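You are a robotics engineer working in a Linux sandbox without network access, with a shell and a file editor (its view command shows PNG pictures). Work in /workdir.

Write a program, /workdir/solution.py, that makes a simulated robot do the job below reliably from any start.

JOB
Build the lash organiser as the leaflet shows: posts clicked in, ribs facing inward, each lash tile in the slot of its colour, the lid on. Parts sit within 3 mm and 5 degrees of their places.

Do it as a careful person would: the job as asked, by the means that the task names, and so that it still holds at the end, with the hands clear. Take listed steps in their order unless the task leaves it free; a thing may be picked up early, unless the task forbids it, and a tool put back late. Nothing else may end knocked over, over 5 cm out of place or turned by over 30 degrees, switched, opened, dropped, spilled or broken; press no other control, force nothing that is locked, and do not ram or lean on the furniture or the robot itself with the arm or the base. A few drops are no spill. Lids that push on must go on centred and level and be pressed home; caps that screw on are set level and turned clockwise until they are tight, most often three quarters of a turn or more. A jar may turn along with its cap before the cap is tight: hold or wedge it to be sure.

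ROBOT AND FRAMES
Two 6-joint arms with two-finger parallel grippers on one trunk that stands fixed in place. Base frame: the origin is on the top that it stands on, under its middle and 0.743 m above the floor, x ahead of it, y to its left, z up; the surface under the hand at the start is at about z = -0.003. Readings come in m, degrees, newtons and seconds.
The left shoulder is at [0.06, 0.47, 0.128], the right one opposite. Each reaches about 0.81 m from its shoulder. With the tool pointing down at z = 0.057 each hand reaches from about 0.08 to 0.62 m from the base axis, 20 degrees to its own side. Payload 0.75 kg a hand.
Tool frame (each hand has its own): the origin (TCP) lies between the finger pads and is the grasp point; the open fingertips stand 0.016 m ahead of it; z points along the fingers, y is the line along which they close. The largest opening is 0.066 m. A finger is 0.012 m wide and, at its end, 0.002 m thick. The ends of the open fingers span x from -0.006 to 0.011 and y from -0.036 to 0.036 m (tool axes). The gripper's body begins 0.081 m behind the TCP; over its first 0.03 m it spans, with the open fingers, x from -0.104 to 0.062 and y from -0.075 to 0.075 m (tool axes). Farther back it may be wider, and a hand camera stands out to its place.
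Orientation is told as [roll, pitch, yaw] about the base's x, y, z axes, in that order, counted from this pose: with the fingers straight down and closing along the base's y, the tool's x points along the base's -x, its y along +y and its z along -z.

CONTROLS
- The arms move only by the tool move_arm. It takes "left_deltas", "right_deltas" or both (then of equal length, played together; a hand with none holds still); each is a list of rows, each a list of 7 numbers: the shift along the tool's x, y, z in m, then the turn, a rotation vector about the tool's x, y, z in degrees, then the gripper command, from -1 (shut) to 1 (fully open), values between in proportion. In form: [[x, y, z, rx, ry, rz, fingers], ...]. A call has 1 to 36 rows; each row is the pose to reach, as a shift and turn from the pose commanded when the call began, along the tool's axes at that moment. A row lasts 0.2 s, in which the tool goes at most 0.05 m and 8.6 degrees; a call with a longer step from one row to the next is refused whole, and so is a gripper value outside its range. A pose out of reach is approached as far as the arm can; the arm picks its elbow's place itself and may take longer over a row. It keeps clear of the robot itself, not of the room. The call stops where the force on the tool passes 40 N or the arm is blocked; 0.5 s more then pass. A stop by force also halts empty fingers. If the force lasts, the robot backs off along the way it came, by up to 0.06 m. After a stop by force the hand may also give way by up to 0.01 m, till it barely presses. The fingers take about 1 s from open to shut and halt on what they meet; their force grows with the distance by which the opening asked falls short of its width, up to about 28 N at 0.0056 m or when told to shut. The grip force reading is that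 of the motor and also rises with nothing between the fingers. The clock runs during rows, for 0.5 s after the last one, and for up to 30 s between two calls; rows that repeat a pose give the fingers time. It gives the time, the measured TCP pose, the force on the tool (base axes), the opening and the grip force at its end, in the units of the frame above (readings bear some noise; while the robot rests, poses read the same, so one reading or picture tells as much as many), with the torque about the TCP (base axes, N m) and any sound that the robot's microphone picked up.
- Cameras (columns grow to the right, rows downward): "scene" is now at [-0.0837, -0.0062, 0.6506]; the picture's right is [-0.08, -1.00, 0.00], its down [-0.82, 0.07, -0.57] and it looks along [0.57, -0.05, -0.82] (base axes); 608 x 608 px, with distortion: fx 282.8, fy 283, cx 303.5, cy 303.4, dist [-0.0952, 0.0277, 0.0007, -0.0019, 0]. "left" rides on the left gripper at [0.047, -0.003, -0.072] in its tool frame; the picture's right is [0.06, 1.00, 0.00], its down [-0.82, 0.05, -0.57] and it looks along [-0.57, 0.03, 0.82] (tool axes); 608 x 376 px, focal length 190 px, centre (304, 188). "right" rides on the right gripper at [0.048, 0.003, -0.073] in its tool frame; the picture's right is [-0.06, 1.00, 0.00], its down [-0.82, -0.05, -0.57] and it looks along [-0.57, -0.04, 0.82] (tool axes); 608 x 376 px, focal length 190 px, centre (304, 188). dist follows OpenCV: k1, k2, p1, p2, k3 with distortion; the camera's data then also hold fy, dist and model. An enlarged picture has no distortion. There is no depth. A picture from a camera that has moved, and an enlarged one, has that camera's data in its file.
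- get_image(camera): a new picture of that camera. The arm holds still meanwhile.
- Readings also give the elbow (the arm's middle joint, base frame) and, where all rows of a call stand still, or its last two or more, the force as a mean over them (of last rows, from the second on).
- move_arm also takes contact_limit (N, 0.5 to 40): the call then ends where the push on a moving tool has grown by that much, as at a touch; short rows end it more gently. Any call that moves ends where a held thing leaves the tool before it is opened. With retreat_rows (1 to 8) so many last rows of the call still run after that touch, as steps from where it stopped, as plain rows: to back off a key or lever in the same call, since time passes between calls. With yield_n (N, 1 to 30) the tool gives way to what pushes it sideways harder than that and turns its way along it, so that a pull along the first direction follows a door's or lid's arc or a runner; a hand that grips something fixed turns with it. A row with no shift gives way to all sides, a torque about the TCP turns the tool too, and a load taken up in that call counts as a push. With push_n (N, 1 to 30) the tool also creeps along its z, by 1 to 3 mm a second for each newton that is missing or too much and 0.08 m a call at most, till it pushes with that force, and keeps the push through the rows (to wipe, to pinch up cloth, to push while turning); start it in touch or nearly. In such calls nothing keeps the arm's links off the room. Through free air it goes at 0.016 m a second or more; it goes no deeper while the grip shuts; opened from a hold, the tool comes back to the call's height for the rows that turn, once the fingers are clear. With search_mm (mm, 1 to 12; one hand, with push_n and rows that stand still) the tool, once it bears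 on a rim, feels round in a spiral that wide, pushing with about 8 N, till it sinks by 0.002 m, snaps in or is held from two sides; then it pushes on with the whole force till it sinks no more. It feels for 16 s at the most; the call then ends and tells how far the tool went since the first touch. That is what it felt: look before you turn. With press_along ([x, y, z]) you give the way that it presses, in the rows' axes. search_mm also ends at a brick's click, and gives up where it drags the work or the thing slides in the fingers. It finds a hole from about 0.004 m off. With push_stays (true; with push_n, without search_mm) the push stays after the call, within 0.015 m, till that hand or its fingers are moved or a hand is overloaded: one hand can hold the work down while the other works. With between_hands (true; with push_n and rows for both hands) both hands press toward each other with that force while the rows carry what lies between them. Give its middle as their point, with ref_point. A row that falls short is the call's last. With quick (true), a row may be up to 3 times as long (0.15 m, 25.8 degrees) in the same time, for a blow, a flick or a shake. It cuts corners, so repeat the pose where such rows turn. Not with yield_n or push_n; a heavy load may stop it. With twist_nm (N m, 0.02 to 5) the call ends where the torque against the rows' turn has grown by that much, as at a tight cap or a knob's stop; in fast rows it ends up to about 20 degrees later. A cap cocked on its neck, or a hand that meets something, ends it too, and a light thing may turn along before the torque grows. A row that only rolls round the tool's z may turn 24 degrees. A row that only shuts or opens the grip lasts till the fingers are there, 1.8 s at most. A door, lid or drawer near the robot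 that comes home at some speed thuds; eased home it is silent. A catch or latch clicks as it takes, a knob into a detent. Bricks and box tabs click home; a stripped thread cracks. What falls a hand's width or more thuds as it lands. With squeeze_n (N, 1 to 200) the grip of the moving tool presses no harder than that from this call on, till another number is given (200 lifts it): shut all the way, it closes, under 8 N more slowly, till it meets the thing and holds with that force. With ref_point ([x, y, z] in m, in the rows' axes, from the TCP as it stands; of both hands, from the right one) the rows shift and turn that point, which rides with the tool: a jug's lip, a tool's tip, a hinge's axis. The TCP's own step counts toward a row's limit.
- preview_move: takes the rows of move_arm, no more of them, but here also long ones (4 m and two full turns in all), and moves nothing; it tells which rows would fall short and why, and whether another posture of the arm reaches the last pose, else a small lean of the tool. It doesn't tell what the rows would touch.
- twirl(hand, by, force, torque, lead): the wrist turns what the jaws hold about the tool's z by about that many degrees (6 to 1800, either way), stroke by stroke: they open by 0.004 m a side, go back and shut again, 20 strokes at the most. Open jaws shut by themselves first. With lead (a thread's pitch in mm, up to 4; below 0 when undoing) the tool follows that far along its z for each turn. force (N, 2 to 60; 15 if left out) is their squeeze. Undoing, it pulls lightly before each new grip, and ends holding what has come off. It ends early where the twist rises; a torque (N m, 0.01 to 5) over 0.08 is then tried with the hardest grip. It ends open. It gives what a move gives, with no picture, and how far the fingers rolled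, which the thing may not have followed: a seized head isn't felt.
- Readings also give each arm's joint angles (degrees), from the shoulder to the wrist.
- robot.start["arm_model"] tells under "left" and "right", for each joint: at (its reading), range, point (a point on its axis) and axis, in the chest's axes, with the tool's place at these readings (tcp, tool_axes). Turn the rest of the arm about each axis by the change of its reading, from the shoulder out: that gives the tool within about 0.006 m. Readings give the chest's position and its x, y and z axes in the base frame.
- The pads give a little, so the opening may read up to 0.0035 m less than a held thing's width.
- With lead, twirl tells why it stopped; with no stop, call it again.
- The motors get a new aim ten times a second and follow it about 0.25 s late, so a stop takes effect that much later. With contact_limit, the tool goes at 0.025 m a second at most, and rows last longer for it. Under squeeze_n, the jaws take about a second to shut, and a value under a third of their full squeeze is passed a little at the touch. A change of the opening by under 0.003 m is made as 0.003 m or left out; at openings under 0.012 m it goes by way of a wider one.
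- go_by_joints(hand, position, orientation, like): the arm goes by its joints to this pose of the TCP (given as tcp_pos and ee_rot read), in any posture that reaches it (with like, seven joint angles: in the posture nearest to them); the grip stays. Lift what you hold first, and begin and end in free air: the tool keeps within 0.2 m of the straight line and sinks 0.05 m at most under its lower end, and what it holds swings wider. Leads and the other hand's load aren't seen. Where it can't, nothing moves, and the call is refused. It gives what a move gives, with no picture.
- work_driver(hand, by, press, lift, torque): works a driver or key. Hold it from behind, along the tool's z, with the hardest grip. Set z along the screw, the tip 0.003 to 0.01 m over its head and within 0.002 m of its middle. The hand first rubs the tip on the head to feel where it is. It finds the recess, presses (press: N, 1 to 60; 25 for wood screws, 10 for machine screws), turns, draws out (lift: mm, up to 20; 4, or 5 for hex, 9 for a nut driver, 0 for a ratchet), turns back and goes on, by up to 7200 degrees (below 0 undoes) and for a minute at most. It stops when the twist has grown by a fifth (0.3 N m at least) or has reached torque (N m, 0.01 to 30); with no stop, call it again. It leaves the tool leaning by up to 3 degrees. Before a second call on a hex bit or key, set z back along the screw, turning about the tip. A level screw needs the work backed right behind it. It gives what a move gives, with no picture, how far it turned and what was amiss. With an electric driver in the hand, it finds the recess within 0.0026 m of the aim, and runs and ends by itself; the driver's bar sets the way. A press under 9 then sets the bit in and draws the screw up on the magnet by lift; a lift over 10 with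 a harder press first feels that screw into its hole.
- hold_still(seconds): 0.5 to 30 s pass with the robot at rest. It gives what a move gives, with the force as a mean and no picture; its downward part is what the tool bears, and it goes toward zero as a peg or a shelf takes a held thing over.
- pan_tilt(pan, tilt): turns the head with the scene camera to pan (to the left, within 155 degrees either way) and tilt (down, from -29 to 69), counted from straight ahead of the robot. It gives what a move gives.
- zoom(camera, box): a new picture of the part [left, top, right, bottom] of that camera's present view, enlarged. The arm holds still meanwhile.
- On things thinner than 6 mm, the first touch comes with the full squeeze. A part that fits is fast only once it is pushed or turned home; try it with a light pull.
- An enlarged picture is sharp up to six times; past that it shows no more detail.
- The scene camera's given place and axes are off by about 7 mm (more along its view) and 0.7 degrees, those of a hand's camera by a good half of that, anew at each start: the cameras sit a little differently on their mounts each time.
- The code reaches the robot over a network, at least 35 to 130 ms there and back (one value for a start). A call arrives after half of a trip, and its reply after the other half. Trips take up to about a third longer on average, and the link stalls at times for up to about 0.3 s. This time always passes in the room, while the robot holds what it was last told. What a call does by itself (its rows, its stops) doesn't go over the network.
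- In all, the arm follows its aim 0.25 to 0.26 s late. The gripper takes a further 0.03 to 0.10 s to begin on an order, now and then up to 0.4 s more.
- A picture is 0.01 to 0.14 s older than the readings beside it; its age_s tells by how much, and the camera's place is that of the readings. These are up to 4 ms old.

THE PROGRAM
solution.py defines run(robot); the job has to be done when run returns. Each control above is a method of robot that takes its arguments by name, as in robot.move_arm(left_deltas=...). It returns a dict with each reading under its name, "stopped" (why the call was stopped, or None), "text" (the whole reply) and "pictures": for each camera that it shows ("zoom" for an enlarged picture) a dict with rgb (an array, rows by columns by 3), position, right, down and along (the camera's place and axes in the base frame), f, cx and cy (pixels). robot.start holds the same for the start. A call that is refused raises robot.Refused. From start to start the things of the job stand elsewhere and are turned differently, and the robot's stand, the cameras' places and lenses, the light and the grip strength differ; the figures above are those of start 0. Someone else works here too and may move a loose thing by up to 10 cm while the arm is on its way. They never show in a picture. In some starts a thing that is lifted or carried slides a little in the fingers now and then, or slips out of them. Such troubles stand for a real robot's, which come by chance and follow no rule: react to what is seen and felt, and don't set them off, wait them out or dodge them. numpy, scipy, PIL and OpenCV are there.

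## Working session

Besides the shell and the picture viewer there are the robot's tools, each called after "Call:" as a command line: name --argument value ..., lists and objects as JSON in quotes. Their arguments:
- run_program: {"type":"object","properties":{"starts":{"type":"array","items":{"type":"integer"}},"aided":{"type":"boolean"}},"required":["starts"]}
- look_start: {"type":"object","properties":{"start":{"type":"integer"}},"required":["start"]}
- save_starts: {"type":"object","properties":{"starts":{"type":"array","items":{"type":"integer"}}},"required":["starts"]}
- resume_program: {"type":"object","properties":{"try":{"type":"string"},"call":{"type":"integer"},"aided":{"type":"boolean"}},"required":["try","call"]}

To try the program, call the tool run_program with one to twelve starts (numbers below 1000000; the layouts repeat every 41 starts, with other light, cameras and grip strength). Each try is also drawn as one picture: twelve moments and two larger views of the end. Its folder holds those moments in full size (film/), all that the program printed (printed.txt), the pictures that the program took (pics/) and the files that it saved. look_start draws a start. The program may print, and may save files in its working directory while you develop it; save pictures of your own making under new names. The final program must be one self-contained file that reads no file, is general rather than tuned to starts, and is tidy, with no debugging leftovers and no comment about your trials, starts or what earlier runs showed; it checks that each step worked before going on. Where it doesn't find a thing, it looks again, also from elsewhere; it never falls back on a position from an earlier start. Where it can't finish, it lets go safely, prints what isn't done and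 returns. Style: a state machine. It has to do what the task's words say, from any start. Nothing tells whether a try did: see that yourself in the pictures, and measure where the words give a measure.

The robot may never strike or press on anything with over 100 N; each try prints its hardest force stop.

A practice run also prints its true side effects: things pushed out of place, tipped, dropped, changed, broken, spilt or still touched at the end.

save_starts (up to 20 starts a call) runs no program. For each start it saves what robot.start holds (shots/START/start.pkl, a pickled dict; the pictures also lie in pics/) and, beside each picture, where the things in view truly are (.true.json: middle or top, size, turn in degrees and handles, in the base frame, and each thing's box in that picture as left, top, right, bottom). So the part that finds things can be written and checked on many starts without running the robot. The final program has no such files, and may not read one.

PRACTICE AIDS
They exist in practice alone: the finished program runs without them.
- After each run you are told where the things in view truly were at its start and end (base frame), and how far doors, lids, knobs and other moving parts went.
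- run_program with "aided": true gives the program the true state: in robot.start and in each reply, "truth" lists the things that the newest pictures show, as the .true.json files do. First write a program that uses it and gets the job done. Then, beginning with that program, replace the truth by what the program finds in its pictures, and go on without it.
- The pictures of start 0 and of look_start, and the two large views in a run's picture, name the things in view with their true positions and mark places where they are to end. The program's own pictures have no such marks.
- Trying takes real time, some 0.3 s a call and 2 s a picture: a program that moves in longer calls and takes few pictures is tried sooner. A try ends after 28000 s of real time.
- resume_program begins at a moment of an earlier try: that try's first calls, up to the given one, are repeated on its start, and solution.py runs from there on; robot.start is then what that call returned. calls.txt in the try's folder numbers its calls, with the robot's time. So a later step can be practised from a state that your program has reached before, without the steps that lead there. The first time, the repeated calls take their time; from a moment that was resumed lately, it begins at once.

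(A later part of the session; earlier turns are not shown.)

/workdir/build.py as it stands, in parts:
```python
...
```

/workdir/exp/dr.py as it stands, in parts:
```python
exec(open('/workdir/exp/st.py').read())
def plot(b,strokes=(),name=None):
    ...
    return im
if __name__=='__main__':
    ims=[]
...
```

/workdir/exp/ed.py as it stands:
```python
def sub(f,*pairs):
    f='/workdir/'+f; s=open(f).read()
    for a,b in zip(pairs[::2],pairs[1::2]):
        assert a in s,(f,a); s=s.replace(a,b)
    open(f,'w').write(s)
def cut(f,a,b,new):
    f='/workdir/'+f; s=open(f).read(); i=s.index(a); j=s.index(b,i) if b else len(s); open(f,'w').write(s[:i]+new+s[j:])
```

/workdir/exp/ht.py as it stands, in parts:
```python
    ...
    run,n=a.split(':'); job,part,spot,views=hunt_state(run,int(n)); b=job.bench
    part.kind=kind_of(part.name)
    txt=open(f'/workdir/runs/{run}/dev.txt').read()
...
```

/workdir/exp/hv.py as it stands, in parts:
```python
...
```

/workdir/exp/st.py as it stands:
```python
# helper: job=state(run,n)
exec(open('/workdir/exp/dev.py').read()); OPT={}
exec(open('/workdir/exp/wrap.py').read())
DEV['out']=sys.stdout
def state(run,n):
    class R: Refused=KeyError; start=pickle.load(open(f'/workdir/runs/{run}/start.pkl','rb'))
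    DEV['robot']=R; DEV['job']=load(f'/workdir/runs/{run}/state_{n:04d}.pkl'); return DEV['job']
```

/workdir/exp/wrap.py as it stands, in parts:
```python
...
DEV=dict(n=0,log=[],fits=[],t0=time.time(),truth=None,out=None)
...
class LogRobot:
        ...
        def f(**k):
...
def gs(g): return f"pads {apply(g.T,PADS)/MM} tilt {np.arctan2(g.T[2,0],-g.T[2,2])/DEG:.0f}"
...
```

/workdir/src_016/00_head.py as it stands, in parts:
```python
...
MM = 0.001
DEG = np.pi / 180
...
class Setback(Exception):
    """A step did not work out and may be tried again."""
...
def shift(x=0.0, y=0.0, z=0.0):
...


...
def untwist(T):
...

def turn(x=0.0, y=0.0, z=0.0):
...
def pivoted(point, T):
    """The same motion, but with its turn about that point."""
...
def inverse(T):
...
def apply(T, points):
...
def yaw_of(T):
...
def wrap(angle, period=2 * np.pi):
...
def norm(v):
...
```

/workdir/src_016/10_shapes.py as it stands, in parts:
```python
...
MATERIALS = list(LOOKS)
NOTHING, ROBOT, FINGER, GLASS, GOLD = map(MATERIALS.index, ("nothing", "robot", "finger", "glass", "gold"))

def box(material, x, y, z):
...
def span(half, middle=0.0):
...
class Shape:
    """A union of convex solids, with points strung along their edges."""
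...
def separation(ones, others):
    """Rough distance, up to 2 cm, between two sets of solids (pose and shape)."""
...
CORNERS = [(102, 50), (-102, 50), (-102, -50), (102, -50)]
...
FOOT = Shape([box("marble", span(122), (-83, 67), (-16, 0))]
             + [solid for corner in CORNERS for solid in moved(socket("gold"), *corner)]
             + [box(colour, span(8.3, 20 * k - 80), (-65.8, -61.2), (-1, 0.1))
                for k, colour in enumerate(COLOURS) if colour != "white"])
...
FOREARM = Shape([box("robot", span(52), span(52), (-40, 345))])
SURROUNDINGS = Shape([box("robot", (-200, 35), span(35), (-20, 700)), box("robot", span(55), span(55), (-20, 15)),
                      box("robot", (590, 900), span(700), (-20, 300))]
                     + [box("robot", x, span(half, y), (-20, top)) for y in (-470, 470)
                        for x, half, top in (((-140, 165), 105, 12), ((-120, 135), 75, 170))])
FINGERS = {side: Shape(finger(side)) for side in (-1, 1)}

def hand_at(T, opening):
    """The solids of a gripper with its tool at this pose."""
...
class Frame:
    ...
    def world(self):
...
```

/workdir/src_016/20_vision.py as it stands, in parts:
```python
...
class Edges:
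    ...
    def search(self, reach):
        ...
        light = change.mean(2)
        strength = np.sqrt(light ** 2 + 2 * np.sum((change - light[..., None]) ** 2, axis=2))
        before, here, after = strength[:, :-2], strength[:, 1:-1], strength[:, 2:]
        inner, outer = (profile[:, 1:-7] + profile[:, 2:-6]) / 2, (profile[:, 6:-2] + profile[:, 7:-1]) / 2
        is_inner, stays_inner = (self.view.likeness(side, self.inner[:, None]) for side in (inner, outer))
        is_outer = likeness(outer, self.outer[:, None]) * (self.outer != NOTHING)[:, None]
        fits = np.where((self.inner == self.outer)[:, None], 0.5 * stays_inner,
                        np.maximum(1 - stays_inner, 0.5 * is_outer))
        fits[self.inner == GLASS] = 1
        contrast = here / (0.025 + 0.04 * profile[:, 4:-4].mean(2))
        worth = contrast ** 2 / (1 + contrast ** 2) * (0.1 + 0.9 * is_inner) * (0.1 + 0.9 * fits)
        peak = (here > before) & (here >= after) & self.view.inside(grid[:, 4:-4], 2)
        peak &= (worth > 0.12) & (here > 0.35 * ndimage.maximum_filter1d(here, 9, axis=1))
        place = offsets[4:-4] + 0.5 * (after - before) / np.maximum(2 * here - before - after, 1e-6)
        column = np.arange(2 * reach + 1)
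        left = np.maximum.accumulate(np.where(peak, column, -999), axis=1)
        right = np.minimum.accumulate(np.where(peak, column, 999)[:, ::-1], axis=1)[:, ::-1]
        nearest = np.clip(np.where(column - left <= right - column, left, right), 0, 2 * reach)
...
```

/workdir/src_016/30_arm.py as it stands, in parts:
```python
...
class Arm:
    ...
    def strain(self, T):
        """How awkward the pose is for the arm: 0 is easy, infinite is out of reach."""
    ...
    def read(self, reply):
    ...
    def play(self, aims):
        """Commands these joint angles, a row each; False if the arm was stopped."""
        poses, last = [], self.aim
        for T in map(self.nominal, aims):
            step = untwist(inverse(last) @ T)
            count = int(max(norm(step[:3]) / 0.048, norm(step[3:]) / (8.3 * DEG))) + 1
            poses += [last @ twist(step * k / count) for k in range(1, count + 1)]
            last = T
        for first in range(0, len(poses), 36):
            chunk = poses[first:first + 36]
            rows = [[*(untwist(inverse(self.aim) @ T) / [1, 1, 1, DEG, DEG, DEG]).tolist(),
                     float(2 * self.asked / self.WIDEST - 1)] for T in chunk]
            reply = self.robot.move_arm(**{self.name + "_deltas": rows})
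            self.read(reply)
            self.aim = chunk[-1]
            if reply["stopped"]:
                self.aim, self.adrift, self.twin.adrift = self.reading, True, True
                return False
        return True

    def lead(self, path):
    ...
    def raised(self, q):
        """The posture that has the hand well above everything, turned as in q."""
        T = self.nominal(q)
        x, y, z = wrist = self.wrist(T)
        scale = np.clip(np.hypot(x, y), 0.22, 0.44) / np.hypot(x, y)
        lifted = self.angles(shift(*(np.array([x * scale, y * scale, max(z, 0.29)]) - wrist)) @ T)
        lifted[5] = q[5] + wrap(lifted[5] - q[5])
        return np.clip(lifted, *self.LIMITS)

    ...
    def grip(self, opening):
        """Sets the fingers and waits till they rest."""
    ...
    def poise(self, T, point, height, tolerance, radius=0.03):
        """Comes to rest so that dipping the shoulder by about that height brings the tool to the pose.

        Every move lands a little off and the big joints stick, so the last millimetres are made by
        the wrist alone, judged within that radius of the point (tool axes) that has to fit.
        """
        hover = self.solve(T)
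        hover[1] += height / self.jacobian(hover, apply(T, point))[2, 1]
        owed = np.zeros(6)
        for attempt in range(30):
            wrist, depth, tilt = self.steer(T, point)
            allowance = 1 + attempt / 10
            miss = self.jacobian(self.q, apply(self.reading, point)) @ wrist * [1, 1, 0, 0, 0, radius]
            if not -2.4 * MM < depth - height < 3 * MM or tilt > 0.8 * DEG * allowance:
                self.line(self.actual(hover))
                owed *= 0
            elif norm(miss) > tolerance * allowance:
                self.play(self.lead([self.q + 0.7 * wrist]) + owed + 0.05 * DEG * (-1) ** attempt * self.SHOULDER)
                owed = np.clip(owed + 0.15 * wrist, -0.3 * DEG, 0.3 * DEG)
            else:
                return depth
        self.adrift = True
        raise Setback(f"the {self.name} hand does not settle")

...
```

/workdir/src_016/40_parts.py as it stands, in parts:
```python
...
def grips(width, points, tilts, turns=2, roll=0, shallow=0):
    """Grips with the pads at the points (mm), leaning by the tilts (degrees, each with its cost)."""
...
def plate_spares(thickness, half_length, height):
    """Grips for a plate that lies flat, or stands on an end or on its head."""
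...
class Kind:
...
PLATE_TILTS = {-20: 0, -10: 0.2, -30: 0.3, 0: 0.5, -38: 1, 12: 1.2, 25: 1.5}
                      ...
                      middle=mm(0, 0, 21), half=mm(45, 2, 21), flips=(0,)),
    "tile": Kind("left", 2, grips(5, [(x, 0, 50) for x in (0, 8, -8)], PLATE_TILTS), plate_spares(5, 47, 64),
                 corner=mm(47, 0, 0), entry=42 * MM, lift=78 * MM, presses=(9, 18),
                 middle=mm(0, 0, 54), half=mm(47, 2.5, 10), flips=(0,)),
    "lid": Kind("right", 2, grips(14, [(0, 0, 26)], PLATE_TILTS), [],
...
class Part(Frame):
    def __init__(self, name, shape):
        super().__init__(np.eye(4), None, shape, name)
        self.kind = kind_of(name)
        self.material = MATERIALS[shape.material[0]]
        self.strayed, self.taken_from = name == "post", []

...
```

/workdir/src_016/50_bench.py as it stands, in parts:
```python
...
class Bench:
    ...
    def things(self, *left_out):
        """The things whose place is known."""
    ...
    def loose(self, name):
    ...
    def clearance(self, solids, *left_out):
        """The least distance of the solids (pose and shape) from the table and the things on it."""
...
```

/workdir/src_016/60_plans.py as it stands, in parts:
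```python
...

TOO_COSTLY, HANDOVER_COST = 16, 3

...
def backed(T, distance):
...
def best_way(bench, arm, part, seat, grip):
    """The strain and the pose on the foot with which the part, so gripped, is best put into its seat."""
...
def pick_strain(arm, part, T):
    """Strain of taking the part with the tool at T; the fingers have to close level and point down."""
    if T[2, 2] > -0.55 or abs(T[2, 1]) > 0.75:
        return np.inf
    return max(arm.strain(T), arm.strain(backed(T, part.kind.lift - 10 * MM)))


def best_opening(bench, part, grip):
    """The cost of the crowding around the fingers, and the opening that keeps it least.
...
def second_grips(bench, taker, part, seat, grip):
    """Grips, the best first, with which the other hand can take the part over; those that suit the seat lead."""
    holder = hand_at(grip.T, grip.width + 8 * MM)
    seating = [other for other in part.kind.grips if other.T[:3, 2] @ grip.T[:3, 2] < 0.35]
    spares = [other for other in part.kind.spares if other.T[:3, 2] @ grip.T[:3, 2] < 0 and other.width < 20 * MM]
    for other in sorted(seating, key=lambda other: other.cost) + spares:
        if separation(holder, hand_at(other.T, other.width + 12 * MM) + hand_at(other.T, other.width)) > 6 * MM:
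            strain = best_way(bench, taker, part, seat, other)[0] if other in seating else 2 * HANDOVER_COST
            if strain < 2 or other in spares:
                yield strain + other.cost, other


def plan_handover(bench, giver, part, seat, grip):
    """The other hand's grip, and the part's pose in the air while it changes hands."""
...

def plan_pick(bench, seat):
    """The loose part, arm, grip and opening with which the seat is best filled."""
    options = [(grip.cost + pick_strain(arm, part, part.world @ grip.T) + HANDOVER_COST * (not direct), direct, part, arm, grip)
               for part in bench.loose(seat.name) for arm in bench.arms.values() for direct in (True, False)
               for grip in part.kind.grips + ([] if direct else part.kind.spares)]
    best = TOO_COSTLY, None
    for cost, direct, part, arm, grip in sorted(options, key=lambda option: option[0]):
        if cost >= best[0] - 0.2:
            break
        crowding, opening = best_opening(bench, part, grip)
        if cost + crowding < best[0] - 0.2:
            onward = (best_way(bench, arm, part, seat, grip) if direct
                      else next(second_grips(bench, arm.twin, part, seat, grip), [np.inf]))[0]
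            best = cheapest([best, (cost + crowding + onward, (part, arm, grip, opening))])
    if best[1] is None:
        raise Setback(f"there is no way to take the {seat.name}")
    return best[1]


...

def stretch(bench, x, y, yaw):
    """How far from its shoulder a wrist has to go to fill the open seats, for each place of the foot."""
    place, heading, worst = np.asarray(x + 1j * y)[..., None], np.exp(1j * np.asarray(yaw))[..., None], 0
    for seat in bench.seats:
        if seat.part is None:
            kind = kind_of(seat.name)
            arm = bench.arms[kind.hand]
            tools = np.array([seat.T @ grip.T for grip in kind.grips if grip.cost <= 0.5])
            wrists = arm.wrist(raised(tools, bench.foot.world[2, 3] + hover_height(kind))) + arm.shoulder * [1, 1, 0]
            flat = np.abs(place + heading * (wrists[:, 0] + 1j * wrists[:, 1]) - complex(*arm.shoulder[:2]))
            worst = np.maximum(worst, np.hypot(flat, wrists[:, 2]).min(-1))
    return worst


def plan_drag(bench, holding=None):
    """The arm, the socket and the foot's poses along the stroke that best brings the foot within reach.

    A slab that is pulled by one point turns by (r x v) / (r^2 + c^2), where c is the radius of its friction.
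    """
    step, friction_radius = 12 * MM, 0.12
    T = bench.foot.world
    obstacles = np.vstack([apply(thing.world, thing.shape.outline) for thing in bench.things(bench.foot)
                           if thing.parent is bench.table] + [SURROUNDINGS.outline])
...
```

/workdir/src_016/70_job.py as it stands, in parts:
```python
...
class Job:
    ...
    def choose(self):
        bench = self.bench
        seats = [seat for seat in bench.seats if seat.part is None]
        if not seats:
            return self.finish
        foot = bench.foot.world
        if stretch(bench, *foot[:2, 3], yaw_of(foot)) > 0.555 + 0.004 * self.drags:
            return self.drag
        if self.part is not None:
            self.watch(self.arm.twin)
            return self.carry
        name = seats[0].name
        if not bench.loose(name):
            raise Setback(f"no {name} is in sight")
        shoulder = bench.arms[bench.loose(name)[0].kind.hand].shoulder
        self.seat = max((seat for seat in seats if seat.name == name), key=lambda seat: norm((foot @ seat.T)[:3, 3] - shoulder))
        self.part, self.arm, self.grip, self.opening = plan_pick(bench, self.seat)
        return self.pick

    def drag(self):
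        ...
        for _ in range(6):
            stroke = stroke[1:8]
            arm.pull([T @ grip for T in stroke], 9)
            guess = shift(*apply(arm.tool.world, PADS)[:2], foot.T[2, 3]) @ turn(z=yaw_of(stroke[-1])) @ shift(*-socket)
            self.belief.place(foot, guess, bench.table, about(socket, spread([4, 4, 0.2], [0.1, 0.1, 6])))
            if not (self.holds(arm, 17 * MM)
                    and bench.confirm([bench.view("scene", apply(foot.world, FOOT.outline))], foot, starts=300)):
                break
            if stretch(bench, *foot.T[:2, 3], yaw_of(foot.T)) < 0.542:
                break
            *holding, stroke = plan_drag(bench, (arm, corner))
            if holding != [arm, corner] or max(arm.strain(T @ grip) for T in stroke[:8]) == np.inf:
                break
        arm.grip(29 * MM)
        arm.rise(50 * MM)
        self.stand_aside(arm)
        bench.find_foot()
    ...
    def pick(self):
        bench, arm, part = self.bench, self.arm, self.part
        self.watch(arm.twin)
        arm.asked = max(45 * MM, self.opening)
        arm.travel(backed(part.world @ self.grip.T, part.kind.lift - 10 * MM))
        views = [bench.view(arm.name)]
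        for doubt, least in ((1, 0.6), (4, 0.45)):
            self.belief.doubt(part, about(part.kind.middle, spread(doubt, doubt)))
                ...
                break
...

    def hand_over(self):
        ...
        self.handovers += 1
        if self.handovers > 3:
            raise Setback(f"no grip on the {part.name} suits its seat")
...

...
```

```bash
cd /workdir && python3 - <<'EOF'
exec(open('/workdir/exp/ed.py').read())
sub('src/10_shapes.py','''SURROUNDINGS = Shape([box("robot", (-200, 35), span(35), (-20, 700)), box("robot", span(55), span(55), (-20, 15)),
                      box("robot", (590, 900), span(700), (-20, 300))]
                     + [box("robot", x, span(half, y), (-20, top)) for y in (-470, 470)
                        for x, half, top in (((-140, 165), 105, 12), ((-120, 135), 75, 170))])
''','''SURROUNDINGS = Shape([box("robot", (-200, 70), span(70), (60, 700)), box("robot", span(55), span(55), (-20, 60)),
                      box("robot", (590, 900), span(700), (-20, 300))]
                     + [box("robot", x, span(half, y), z) for y in (-470, 470) for x, half, z in
                        (((-140, 165), 105, (-20, 12)), ((-120, 135), 75, (12, 170)), ((-50, 165), 110, (80, 200)))])
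''')
sub('src/30_arm.py','''            self.aim = chunk[-1]
            if reply["stopped"]:
                self.aim, self.adrift, self.twin.adrift = self.reading, True, True
                return False
''','''            self.aim = chunk[-1]
            if reply["stopped"] or "out of reach" in reply["text"]:
                self.aim, self.adrift, self.twin.adrift = self.reading, True, True
            if reply["stopped"]:
                return False
''','''        return np.clip(lifted, *self.LIMITS)''','''        return np.clip(lifted, self.LIMITS[0] + 6 * DEG, self.LIMITS[1] - 6 * DEG)''',
'''        for attempt in range(30):
            wrist, depth''','''        for attempt in range(30):
            if self.adrift:
                break
            wrist, depth''')
cut('src/60_plans.py','def plan_drag',None,'''def room_for_foot(bench):
    """A function that tells how far the foot would be from other things, for places (complex) and yaws."""
    cell, count = 2 * MM, 1000
    points = np.vstack([apply(thing.world, thing.shape.outline) for thing in bench.things(bench.foot)
                        if thing.parent is bench.table] + [SURROUNDINGS.outline])
    taken = np.histogram2d(*points[:, :2].T, count, [span(cell * count / 2)] * 2)[0]
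    distances = cell * ndimage.distance_transform_edt(taken == 0)
    rim = FOOT.outline[FOOT.outline[:, 2] < -15 * MM][::2] @ [1, 1j, 0]

    def room(places, yaws):
        cells = (np.asarray(places)[..., None] + rim * np.exp(1j * yaws)[..., None]) / cell + count / 2 * (1 + 1j)
        return distances[cells.real.astype(int) % count, cells.imag.astype(int) % count].min(-1)

    return room


def plan_drag(bench, holding=None):
    """The arm, the socket and the foot's poses along the first of up to two strokes that bring the foot within reach.

    A slab trails the point by which it is pulled: the angle a of that point to the way shrinks by r sin(a) / c^2
    for each metre, where r is the point's distance from the middle and c the radius of the slab's friction.
    """
    T, room_at, friction_radius = bench.foot.world, room_for_foot(bench), 0.12
    start = complex(*T[:2, 3]), yaw_of(T)
    holds = [(arm, corner) for arm in bench.arms.values() if arm.held is None for corner in CORNERS]
    shoulders = np.array([[[complex(*arm.shoulder[:2])]] for arm, _ in holds])
    levers = np.array([[[complex(*corner) * MM]] for _, corner in holds])
    ways, lengths = np.arange(0, 360, 15)[:, None] * DEG, np.arange(0, 0.2, 8 * MM)

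    def strokes(place, yaw):
        """For each hold, way and length: the foot's place and yaw, the effort, and what is still amiss."""
        angles = wrap(yaw + np.angle(levers) - ways)
        yaws = yaw - angles + 2 * np.arctan(np.tan(angles / 2) * np.exp(-abs(levers) * lengths / friction_radius ** 2))
        places = np.broadcast_to(place + lengths * np.exp(1j * ways), yaws.shape)
        room, reach = room_at(places, yaws), abs(places + levers * np.exp(1j * yaws) - shoulders)
        possible = np.logical_and.accumulate((reach < 0.55) & (room > min(8 * MM, room_at(*start) - 3 * MM)), axis=2)
        possible &= lengths > 0
        effort = 0.08 + 0.7 * lengths + 0.4 * np.cumsum(np.maximum(0.02 - room, 0), axis=2)
        amiss = 3 * np.maximum(0.025 - room, 0) + 5 * np.maximum(0.235 - places.real, 0)
        amiss[possible] += 15 * np.maximum(stretch(bench, places[possible], yaws[possible]) - 0.535, 0)
        return places, yaws, np.where(possible, effort, np.inf), amiss

    places, yaws, effort, amiss = strokes(*start)
    effort[[hold == holding for hold in holds]] -= 0.08
    costs = effort + amiss
    for k in itertools.product(range(len(holds)), range(0, len(ways), 2), range(3, len(lengths), 3)):
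        if effort[k] + 0.12 < costs.min():
            costs[k] = min(costs[k], effort[k] + np.add(*strokes(places[k], yaws[k])[2:]).min())
    if costs.min() == np.inf:
        raise Setback("the foot cannot be brought within reach")
    hold, way, end = np.unravel_index(costs.argmin(), costs.shape)
    return (*holds[hold], [shift(place.real, place.imag, T[2, 3]) @ turn(z=yaw)
                           for place, yaw in zip(places[hold, way, :end + 1], yaws[hold, way])])


''')
sub('src/60_plans.py','''def stretch(bench, x, y, yaw):
    """How far from its shoulder a wrist has to go to fill the open seats, for each place of the foot."""
    place, heading, worst = np.asarray(x + 1j * y)[..., None], np.exp(1j * np.asarray(yaw))[..., None], 0
''','''def stretch(bench, places=None, yaws=None):
    """How far from its shoulder a wrist has to go to fill the open seats, now or with the foot at those places."""
    if places is None:
        places, yaws = complex(*bench.foot.world[:2, 3]), yaw_of(bench.foot.world)
    place, heading, worst = np.asarray(places)[..., None], np.exp(1j * yaws)[..., None], 0
''')
sub('src/70_job.py','stretch(bench, *foot[:2, 3], yaw_of(foot))','stretch(bench)','stretch(bench, *foot.T[:2, 3], yaw_of(foot.T))','stretch(bench)')
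EOF
tail -3 src/60_plans.py; cat > exp/dr2.py <<'EOF'
# simulates the drags from each layout's first state
exec(open('/workdir/exp/dr.py').read().split("if __name__")[0])
import glob
g=np.random.default_rng(0)
for lay in range(20):
    fs=sorted(f for k in (lay,lay+41) for f in glob.glob(f'/workdir/runs/01[3-9]_start{k}/state_003*.pkl'))
    if not fs: print(lay,'none'); continue
    j=state(fs[-1].split('/')[3],int(fs[-1][-8:-4])); b=j.bench; room=room_for_foot(b); t=time.time()
    out=f"{lay} {np.round(b.foot.T[:2,3]/MM)} {yaw_of(b.foot.T)/DEG:.0f} s={stretch(b):.3f}:"; hold=None; least=1
    for k in range(12):
        if stretch(b)<(0.542 if hold else 0.555): break
        arm,c,s=plan_drag(b,hold)
        if (arm,c)!=hold and hold and stretch(b)<0.559: break
        out+=(f" {arm.name[0]}{CORNERS.index(c)}" if (arm,c)!=hold else '')+f".{len(s)-1}"; hold=(arm,c)
        so=np.r_[c,0]*MM; b.foot.T=inverse(b.table.T)@shift(*g.normal(size=2)*3*MM)@s[:8][-1]@pivoted(so,turn(z=g.normal()*2*DEG))
        least=min(least,room(complex(*b.foot.T[:2,3]),yaw_of(b.foot.T)))
    print(out,f"-> {np.round(b.foot.T[:2,3]/MM)} {yaw_of(b.foot.T)/DEG:.0f} s={stretch(b):.3f} room {least/MM:.0f} t={time.time()-t:.1f}",flush=True)
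EOF
python3 exp/dr2.py
```

```text
                           for place, yaw in zip(places[hold, way, :end + 1], yaws[hold, way])])


0 [348. -18.] -12 s=0.584: l1.6 -> [303. -28.] 5 s=0.528 room 64 t=0.1
1 [304.  -9.] 118 s=0.648: l3.12.6 -> [218. -62.] 162 s=0.556 room 18 t=1.5
2 [312.  14.] -98 s=0.644: r0.9.3 l2.7 -> [266. -43.] -158 s=0.530 room 16 t=1.7
3 [274. -65.] -27 s=0.606: r0.5 -> [247. -33.] -13 s=0.543 room 40 t=0.1
4 [368. -14.] 96 s=0.634: r2.18.11.4 -> [232. -47.] 33 s=0.531 room 24 t=0.7
5 [318. -76.] 17 s=0.548: -> [318. -76.] 17 s=0.548 room 1000 t=0.0
6 [277. -64.] 166 s=0.580: r1.4 -> [283. -33.] 180 s=0.531 room 47 t=0.0
7 [269. -44.] 73 s=0.596: l0.6 r2.10.3 -> [233. -21.] 28 s=0.541 room 8 t=0.9
8 [351. -81.] -54 s=0.719: l1.9.3.7 -> [233. -49.] -7 s=0.531 room 36 t=0.7
9 [325. -28.] 25 s=0.586: r2.5 -> [281. -16.] 11 s=0.533 room 36 t=0.0
10 [270. -37.] -3 s=0.533: -> [270. -37.] -3 s=0.533 room 1000 t=0.0
11 [345. -39.] -74 s=0.670: r3.3.3 l1.17.10.3 -> [266. -28.] -5 s=0.535 room 20 t=1.0
12 [338. -35.] -98 s=0.616: r0.13.6 -> [225. -61.] -137 s=0.538 room 16 t=0.1
13 [ 316. -102.] 24 s=0.556: r1.5 -> [278. -80.] 19 s=0.528 room 36 t=0.0
14 [296.  16.] 14 s=0.571: l0.3 -> [291.  -2.] 7 s=0.539 room 72 t=0.0
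15 [296. -45.] 157 s=0.595: l3.7 -> [236. -50.] 171 s=0.535 room 38 t=0.0
16 [276.  -7.] -104 s=0.627: l2.6 r0.11.4 -> [236. -24.] -153 s=0.538 room 14 t=0.7
17 [340. -62.] 10 s=0.567: l1.5 -> [299. -57.] 16 s=0.531 room 55 t=0.0
18 [345. -45.] 167 s=0.604: l3.8.2 -> [268. -47.] -177 s=0.526 room 74 t=0.1
19 [325.  13.] -169 s=0.580: l2.5 -> [298. -21.] -171 s=0.536 room 80 t=0.1
```

```bash
cd /workdir && python3 - <<'EOF'
exec(open('/workdir/exp/ed.py').read())
sub('src/60_plans.py','''    """Strain of taking the part with the tool at T; the fingers have to close level and point down."""
    if T[2, 2] > -0.55 or abs(T[2, 1]) > 0.75:
        return np.inf
    return max(arm.strain(T), arm.strain(backed(T, part.kind.lift - 10 * MM)))
''','''    """Strain of taking the part with the tool at T; the fingers have to point down, best in a way not yet tried."""
    if T[2, 2] > -0.55 or abs(T[2, 1]) > 0.75:
        return np.inf
    repeats = sum(np.exp(-norm(untwist(inverse(T) @ tried) / np.repeat([0.04, 0.5], 3)) ** 2) for tried in part.tried)
    return max(arm.strain(T), arm.strain(backed(T, part.kind.lift - 10 * MM))) + 2 * repeats
''','''    spares = [other for other in part.kind.spares if other.T[:3, 2] @ grip.T[:3, 2] < 0 and other.width < 20 * MM]
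    for other in sorted(seating, key=lambda other: other.cost) + spares:
''','''    spares = [other for other in part.kind.spares if other.T[:3, 2] @ grip.T[:3, 2] < 0.1 and other.width < 20 * MM]
    for other in sorted(seating, key=lambda other: other.cost) + sorted(spares, key=lambda other: -other.T[2, 2]):
''','def plan_pick(bench, seat):','def plan_pick(bench, seat, too_costly):','best = TOO_COSTLY, None','best = too_costly, None',
'TOO_COSTLY, HANDOVER_COST = 16, 3','HANDOVER_COST = 3')
sub('src/40_parts.py','self.strayed, self.taken_from = name == "post", []','self.strayed, self.taken_from, self.tried = name == "post", [], []')
sub('src/70_job.py','plan_pick(bench, self.seat)','plan_pick(bench, self.seat, 12 + 6 * self.setbacks)',
'''        arm.asked = max(45 * MM, self.opening)
''','''        arm.asked = max(45 * MM, self.opening)
        part.tried.append(part.world @ self.grip.T)
''')
sub('exp/st.py',"return DEV['job']","[hasattr(p,'tried') or setattr(p,'tried',[]) for p in DEV['job'].bench.parts]; return DEV['job']")
EOF
cat > exp/pp.py <<'EOF'
# pp.py RUN:N ... plans the pick and the chain of handovers
exec(open('/workdir/exp/st.py').read())
def chain(b,seat,limit=60):
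    t=time.time()
    try: part,arm,grip,op=plan_pick(b,seat,limit)
    except Setback as e: return 'NO WAY'
    T=part.world@grip.T
    out=f"{part.name} {arm.name} {gs(grip)} w{grip.width/MM:.0f} crowd {best_opening(b,part,grip)[0]:.1f} strain {pick_strain(arm,part,T):.1f} room {b.clearance(hand_at(T,op),part)/MM:.1f} low {(min(apply(A,s.outline)[:,2].min() for A,s in hand_at(T,op))-b.level)/MM:.1f}"
    for k in range(6):
        if best_way(b,arm,part,seat,grip)[1] is not None: break
        try: grip,_=plan_handover(b,arm,part,seat,grip)
        except Setback: out+=' NOHANDOVER'; break
        arm=arm.twin; out+=' > '+gs(grip)[5:]
    else: out+=' LOOP'
    return out+f' {time.time()-t:.1f}s'
if __name__=='__main__':
  for a in sys.argv[1:]:
    r,n=a.split(':'); j=state(r,int(n)); b=j.bench; seat=[s for s in b.seats if s.part is None][0]
    p=b.loose(seat.name)[0]; print(a,apply(p.world,p.shape.centre)/MM,b.level/MM,p.world[2,:3],'\n  ',chain(b,seat))
EOF
python3 exp/pp.py 016_start41:532 016_start46:693 016_start48:336 016_start48:626 016_start42:762 016_start51:115 016_start57:605 016_start57:851
```

```text
016_start41:532 [275.56 -16.73  31.08] -6.143826713049799 [ 0.4   0.92 -0.  ] 
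   NO WAY
016_start46:693 [427.59 318.37  37.32] -8.310864715259658 [-0.   -0.38  0.92] 
   pink tile left pads [ 0.  0. 50.] tilt -20 w5 crowd 40.6 strain 0.2 room -2.3 low 53.2 1.0s
016_start48:336 [ 327.79 -129.18   11.76] -3.9966667090860115 [-0.09  0.98 -0.15] 
   side panel right pads [50.  3. 21.] tilt 0 w42 crowd 0.0 strain 0.0 room 3.2 low 3.2 > [-50.     1.75  11.  ] tilt 180 > [10.    2.25 24.  ] tilt -30 1.1s
016_start48:626 [ 156.45 -131.03   -1.88] -3.901668534394062 [0. 1. 0.] 
   NO WAY
016_start42:762 [387.24 292.75  31.17] -2.5731081202661295 [-0.01 -0.1   0.99] 
   white tile left pads [-33.   0.  11.] tilt 45 w5 crowd 33.6 strain 1.5 room -1.9 low 6.1 > [ 0.  0. 50.] tilt -30 2.4s
016_start51:115 [119.   346.71   2.82] -6.69393365893474 [-1.    0.01  0.01] 
   post left pads [ 0.  0. 49.] tilt -52 w18 crowd 1.3 strain 0.0 room 1.8 low 9.3 0.6s
016_start57:605 [ 223.65 -242.32   18.72] -8.158506410180802 [0. 0. 1.] 
   end panel right pads [ 0.  0. 27.] tilt -20 w4 crowd 0.0 strain 0.2 room 9.5 low 27.3 NOHANDOVER 5.8s
016_start57:851 [ 67.42 150.14  37.66] -7.682273009306695 [ 1.   -0.01  0.  ] 
   end panel right pads [-31.   0.  11.] tilt 45 w4 crowd 3.1 strain 0.0 room 1.1 low 10.7 > [-16.   0.  27.] tilt -30 6.6s
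```

```bash
cd /workdir && python3 - <<'EOF'
exec(open('/workdir/exp/dr.py').read().split("if __name__")[0])
ims=[]
for r,n in (('016_start46',693),('016_start48',626)):
    j=state(r,n); b=j.bench; ims.append(plot(b)[100:]); seat=[s for s in b.seats if s.part is None][0]; part=b.loose(seat.name)[0]
    for arm in b.arms.values():
      for g in part.kind.grips+part.kind.spares:
        T=part.world@g.T; s=pick_strain(arm,part,T)
        if s<9 and (g.width>0.02 or g.cost<0.1):
            c,op=best_opening(b,part,g); h=hand_at(T,op)
            d=min((separation(h,[(t.world,t.shape)]),t.name) for t in b.things(part))
            print(arm.name,gs(g),'%.1f %.1f %.0f %.1f %s'%(s,c,op/MM,d[0]/MM,d[1]))
    print([(p.name[:4],np.round(p.T[:3,3]/MM).tolist()) for p in b.parts if p.parent is b.trays['left']], (inverse(b.trays['left'].world)@part.world)[:3,3]/MM)
cv2.imwrite('v/a.jpg',np.vstack(ims))
EOF
python3 exp/hv.py 016_start46:693 && cp v/a.jpg v/b.jpg; python3 exp/hv.py 016_start48:626
```

```text
left pads [ 0.  0. 50.] tilt -20 0.2 40.6 17 -2.3 teal tile
left pads [-33.   0.  11.] tilt 0 0.1 33.0 10 -1.8 teal tile
[('purp', [46.0, 96.0, 0.0]), ('blue', [46.0, -48.0, 0.0]), ('teal', [46.0, 48.0, 0.0]), ('gree', [46.0, -24.0, 0.0])] [44.97 23.21 10.06]
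left pads [31.  3. 21.] tilt 41 0.0 407.9 54 -6.6 foot
left pads [31.  3. 21.] tilt 22 0.2 653.3 54 -11.4 post
left pads [-31.   3.  21.] tilt 22 1.5 267.4 50 -9.4 post
right pads [31.  3. 21.] tilt 0 0.0 94.8 47 -4.7 foot
right pads [31.  3. 21.] tilt 63 0.0 93.5 47 -4.6 foot
right pads [31.  3. 21.] tilt -22 0.2 178.7 50 -7.3 post
right pads [31.  3. 21.] tilt 41 0.1 407.9 54 -6.6 foot
right pads [31.  3. 21.] tilt 22 0.0 653.3 54 -11.4 post
right pads [31.  3. 21.] tilt 85 0.2 333.9 54 -10.7 post
right pads [31.  3. 21.] tilt -45 0.7 337.3 47 -10.8 post
right pads [31.  3. 21.] tilt 18 0.3 2415.8 54 -11.6 post
right pads [31.  3. 21.] tilt 45 0.2 2464.9 54 -11.6 post
right pads [31.  3. 21.] tilt 108 0.7 334.2 47 -10.7 panel tray
right pads [-31.   3.  21.] tilt 0 0.0 373.7 54 -11.5 post
right pads [-31.   3.  21.] tilt 63 0.0 367.5 50 -11.4 post
right pads [-31.   3.  21.] tilt -22 0.2 65.8 47 -3.5 foot
right pads [-31.   3.  21.] tilt 41 0.1 337.1 54 -10.8 post
right pads [-31.   3.  21.] tilt 22 0.0 267.4 50 -9.4 post
right pads [-31.   3.  21.] tilt 85 0.2 65.9 50 -3.5 foot
right pads [-31.   3.  21.] tilt -45 0.7 70.5 47 -3.7 foot
right pads [-31.   3.  21.] tilt 18 0.3 704.5 54 -7.9 foot
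right pads [-31.   3.  21.] tilt 45 0.0 842.4 54 -10.5 post
right pads [-31.   3.  21.] tilt 108 0.7 318.3 54 -10.4 panel tray
[('whit', [45.0, 0.0, 0.0]), ('yell', [45.0, -72.0, 0.0]), ('oran', [45.0, 72.0, 1.0]), ('red ', [46.0, -96.0, -0.0]), ('pink', [45.0, 24.0, 1.0]), ('purp', [46.0, 96.0, -1.0]), ('blue', [45.0, -48.0, 1.0]), ('teal', [45.0, 48.0, 1.0]), ('gree', [46.0, -24.0, -0.0])] [-192.79 -410.26   -4.07]
```

View /workdir/v/b.jpg

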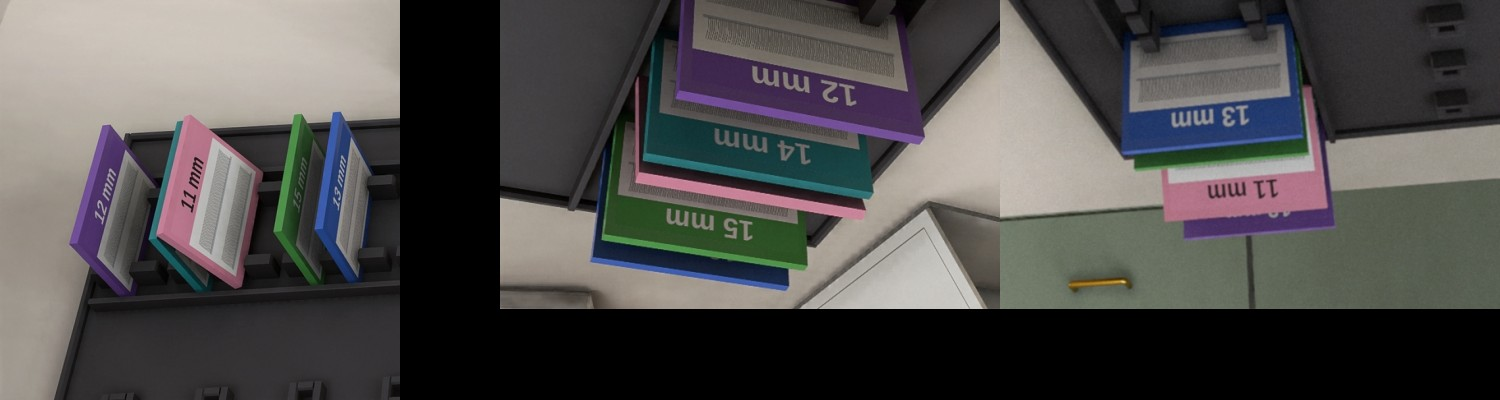

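View /workdir/v/a.jpg

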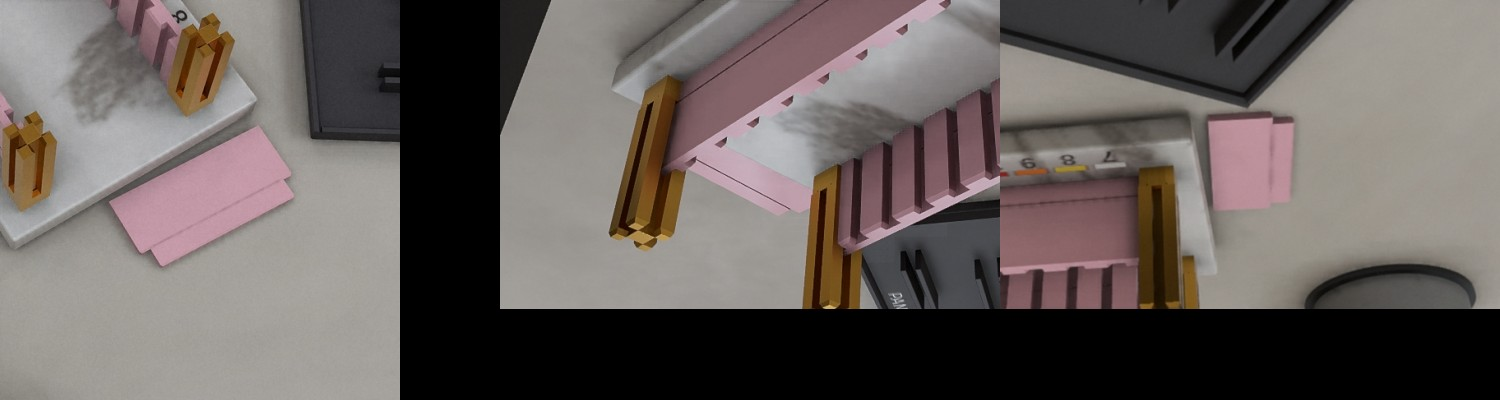

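```bash
cd /workdir && grep -l "HUNT white" runs/*/dev.txt; ls runs/016_start42/hunt*; grep "HUNT white" runs/016_start42/dev.txt | cut -c1-150 | head -8; python3 exp/hv.py 016_start42:526
```

```text
runs/015_start1/dev.txt
runs/015_start2/dev.txt
runs/016_start42/dev.txt
runs/016_start42/hunt_0110.pkl
runs/016_start42/hunt_0113.pkl
runs/016_start42/hunt_0275.pkl
runs/016_start42/hunt_0278.pkl
runs/016_start42/hunt_0400.pkl
runs/016_start42/hunt_0403.pkl
runs/016_start42/hunt_0523.pkl
runs/016_start42/hunt_0526.pkl
runs/016_start42/hunt_0531.pkl
runs/016_start42/hunt_0534.pkl
runs/016_start42/hunt_0539.pkl
runs/016_start42/hunt_0542.pkl
runs/016_start42/hunt_0547.pkl
runs/016_start42/hunt_0550.pkl
[526]   HUNT white tile False [0.33 0.11] [332.16 108.37 197.96] up [-0.07 -0.    1.  ] {'([0.298, 0.086, 0.002], -45.0, 90)'}
[534]   HUNT white tile False [0.39 0.05] [332.16 108.37 197.96] up [-0.07 -0.    1.  ] {'([0.298, 0.086, 0.002], -45.0, 90)'}
[542]   HUNT white tile False [0.39 0.3 ] [332.16 108.37 197.96] up [-0.07 -0.    1.  ] {'([0.298, 0.086, 0.002], -45.0, 90)'}
[550]   HUNT white tile False [0.12 0.05] [332.16 108.37 197.96] up [-0.07 -0.    1.  ] {'([0.298, 0.086, 0.002], -45.0, 90)'}
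[558]   HUNT white tile False [0.12 0.3 ] [332.16 108.37 197.96] up [-0.07 -0.    1.  ] {'([0.298, 0.086, 0.002], -45.0, 90)'}
[566]   HUNT white tile False [ 0.39 -0.2 ] [332.16 108.37 197.96] up [-0.07 -0.    1.  ] {'([0.298, 0.086, 0.002], -45.0, 90)'}
[574]   HUNT white tile False [ 0.12 -0.2 ] [332.16 108.37 197.96] up [-0.07 -0.    1.  ] {'([0.298, 0.086, 0.002], -45.0, 90)'}
[582]   HUNT white tile False [ 0.39 -0.42] [332.16 108.37 197.96] up [-0.07 -0.    1.  ] {'([0.298, 0.086, 0.002], -45.0, 90)'}
```

View /workdir/v/a.jpg

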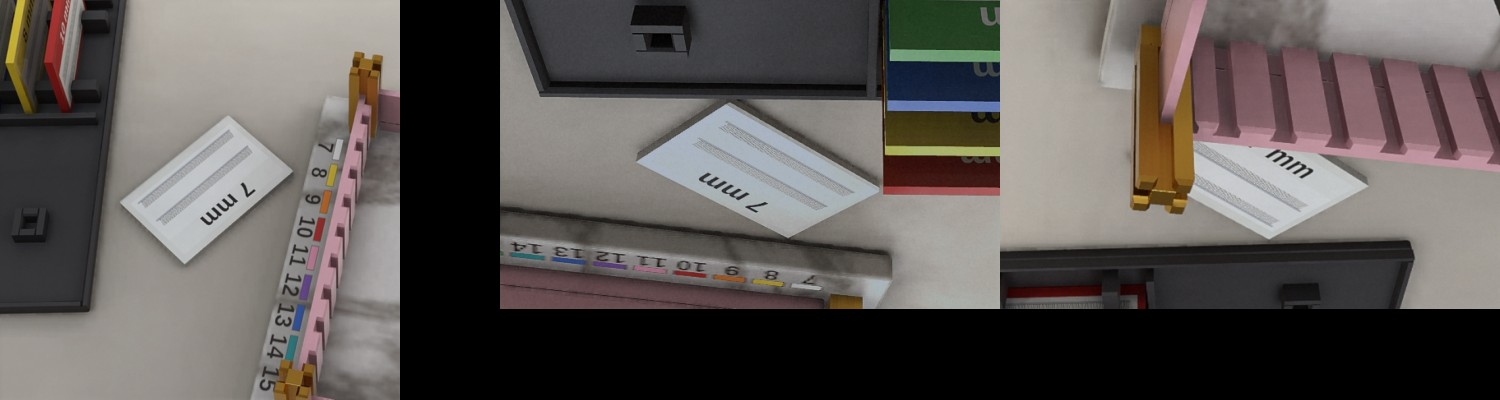

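```bash
cd /workdir && python3 - <<'EOF'
exec(open('/workdir/exp/ed.py').read())
sub('src/20_vision.py','''        fits[self.inner == GLASS] = 1
''','''        fits = np.maximum(fits, np.select([self.inner == GLASS, self.inner == WHITE], [1, 0.4])[:, None])
''')
sub('src/10_shapes.py','''NOTHING, ROBOT, FINGER, GLASS, GOLD = map(MATERIALS.index, ("nothing", "robot", "finger", "glass", "gold"))''',
'''NOTHING, ROBOT, FINGER, GLASS, GOLD, WHITE = map(
    MATERIALS.index, ("nothing", "robot", "finger", "glass", "gold", "white"))''')
sub('src/40_parts.py','''    "tile": Kind("left", 2, grips(5, [(x, 0, 50) for x in (0, 8, -8)], PLATE_TILTS), plate_spares(5, 47, 64),
''','''    "tile": Kind("left", 2, grips(5, [(x, 0, 50) for x in (0, 8, -8)], PLATE_TILTS)
                 + grips(5, [(0, 0, 50)], PLATE_TILTS, shallow=11), plate_spares(5, 47, 64),
''')
sub('exp/ht.py','    part.kind=kind_of','    part.tried=[]; part.kind=kind_of')
EOF
grep "HUNT white" runs/015_start[12]/dev.txt | cut -c1-170| head -5; python3 exp/ht.py 016_start42:523 016_start42:526 016_start42:539 016_start42:542 016_start42:550; python3 exp/pp.py 016_start46:693
```

```text
runs/015_start1/dev.txt:[61]   HUNT white tile False [0.36 0.17] [347.   193.99 203.65] up [-0.8  -0.43  0.41] {'([0.236, 0.15, 0.018], -61.0, 99)'}
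runs/015_start1/dev.txt:[69]   HUNT white tile False [0.39 0.05] [347.   193.99 203.65] up [-0.8  -0.43  0.41] {'([0.236, 0.15, 0.018], -61.0, 99)'}
runs/015_start1/dev.txt:[77]   HUNT white tile False [0.39 0.3 ] [347.   193.99 203.65] up [-0.8  -0.43  0.41] {'([0.236, 0.15, 0.018], -61.0, 99)'}
runs/015_start1/dev.txt:[85]   HUNT white tile False [0.12 0.05] [347.   193.99 203.65] up [-0.8  -0.43  0.41] {'([0.236, 0.15, 0.018], -61.0, 99)'}
runs/015_start1/dev.txt:[93]   HUNT white tile False [0.12 0.3 ] [347.   193.99 203.65] up [-0.8  -0.43  0.41] {'([0.236, 0.15, 0.018], -61.0, 99)'}
016_start42:523 white tile True 3s 0.78 [300.  90.  -0.] tilt 91 '([0.298, 0.086, 0.002], -45.0, 90)'}
016_start42:526 white tile True 2s 0.77 [300.  90.  -0.] tilt 89 '([0.298, 0.086, 0.002], -45.0, 90)'}
016_start42:539 white tile False 2s False [332. 108. 198.] tilt 4 '([0.298, 0.086, 0.002], -45.0, 90)'}
016_start42:542 white tile False 2s False [332. 108. 198.] tilt 4 '([0.298, 0.086, 0.002], -45.0, 90)'}
016_start42:550 white tile True 3s 0.81 [300.  90.  -0.] tilt 91 '([0.298, 0.086, 0.002], -45.0, 90)'}
016_start46:693 [427.59 318.37  37.32] -8.310864715259658 [-0.   -0.38  0.92] 
   pink tile left pads [ 0.  0. 61.] tilt 0 w5 crowd 14.9 strain 0.1 room -0.5 low 66.1 NOHANDOVER 1.3s
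```

```bash
cd /workdir && python3 - <<'EOF'
exec(open('/workdir/exp/ed.py').read())
sub('src/60_plans.py','''    seating = [other for other in part.kind.grips if other.T[:3, 2] @ grip.T[:3, 2] < 0.35]
    spares = [other for other in part.kind.spares if other.T[:3, 2] @ grip.T[:3, 2] < 0.1 and other.width < 20 * MM]
''','''    seating, spares = ([other for other in others if -0.9 < other.T[:3, 2] @ grip.T[:3, 2] < 0.35 and other.width < 0.02]
                       for others in (part.kind.grips, part.kind.spares))
''')
EOF
cat > exp/ch.py <<'EOF'
exec(open('/workdir/exp/st.py').read())
import collections
g=np.random.default_rng(1)
r=sys.argv[1]
import glob
ns=sorted(int(f[-8:-4]) for f in glob.glob(f'/workdir/runs/{r}/state_*.pkl')); seen=set()
for n in ns:
    j=state(r,n); b=j.bench; k=sum(s.part is not None for s in b.seats)
    if k not in (3,5,7,12) or k in seen: continue
    seen.add(k); seat=b.seats[k] if k==12 else [s for s in b.seats if s.part is None][0]; part=b.loose(seat.name)[0]; C=collections.Counter(); t=time.time()
    for _ in range(24):
        G=part.kind.grips+part.kind.spares; grip=g0=G[g.integers(len(G))]; arm=a0=b.arms[['left','right'][g.integers(2)]]; out=''
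        for h in range(5):
            if best_way(b,arm,part,seat,grip)[1] is not None: break
            try: grip,_=plan_handover(b,arm,part,seat,grip)
            except Setback: h='NO'; break
            arm=arm.twin; out+=' > '+gs(grip)[5:]
        C[h]+=1
        if h in ('NO',4): print('   ',a0.name,gs(g0),g0.width,out,h)
    print(seat.name,dict(C),'%.0fs'%(time.time()-t),flush=True)
EOF
python3 exp/ch.py 016_start43
```

```text
post {1: 10, 0: 11, 2: 3} 1s
side panel {2: 16, 1: 6, 3: 1, 0: 1} 1s
    right pads [31.  0. 11.] tilt -112 0.004  > [-31.   0.  31.] tilt -22 > [-31.   0.  11.] tilt -158 > [31.  0. 11.] tilt -112 > [ 0.  0. 27.] tilt -20 4
    right pads [31.  0. 11.] tilt -112 0.004  > [-31.   0.  31.] tilt -22 > [-31.   0.  11.] tilt -158 > [31.  0. 11.] tilt -112 > [ 0.  0. 27.] tilt -20 4
    right pads [31.  0. 31.] tilt -112 0.004  NO
end panel {3: 10, 2: 8, 0: 2, 4: 2, 1: 1, 'NO': 1} 5s
pink tile {1: 16, 0: 6, 2: 2} 1s
```

```bash
cd /workdir && python3 - <<'EOF'
exec(open('/workdir/exp/ed.py').read())
sub('src/70_job.py','12 + 6 * self.setbacks','16 + 5 * self.setbacks','self.handovers > 3','self.handovers > 4')
EOF
python3 build.py calls=1500
```

```text
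1998 lines
```

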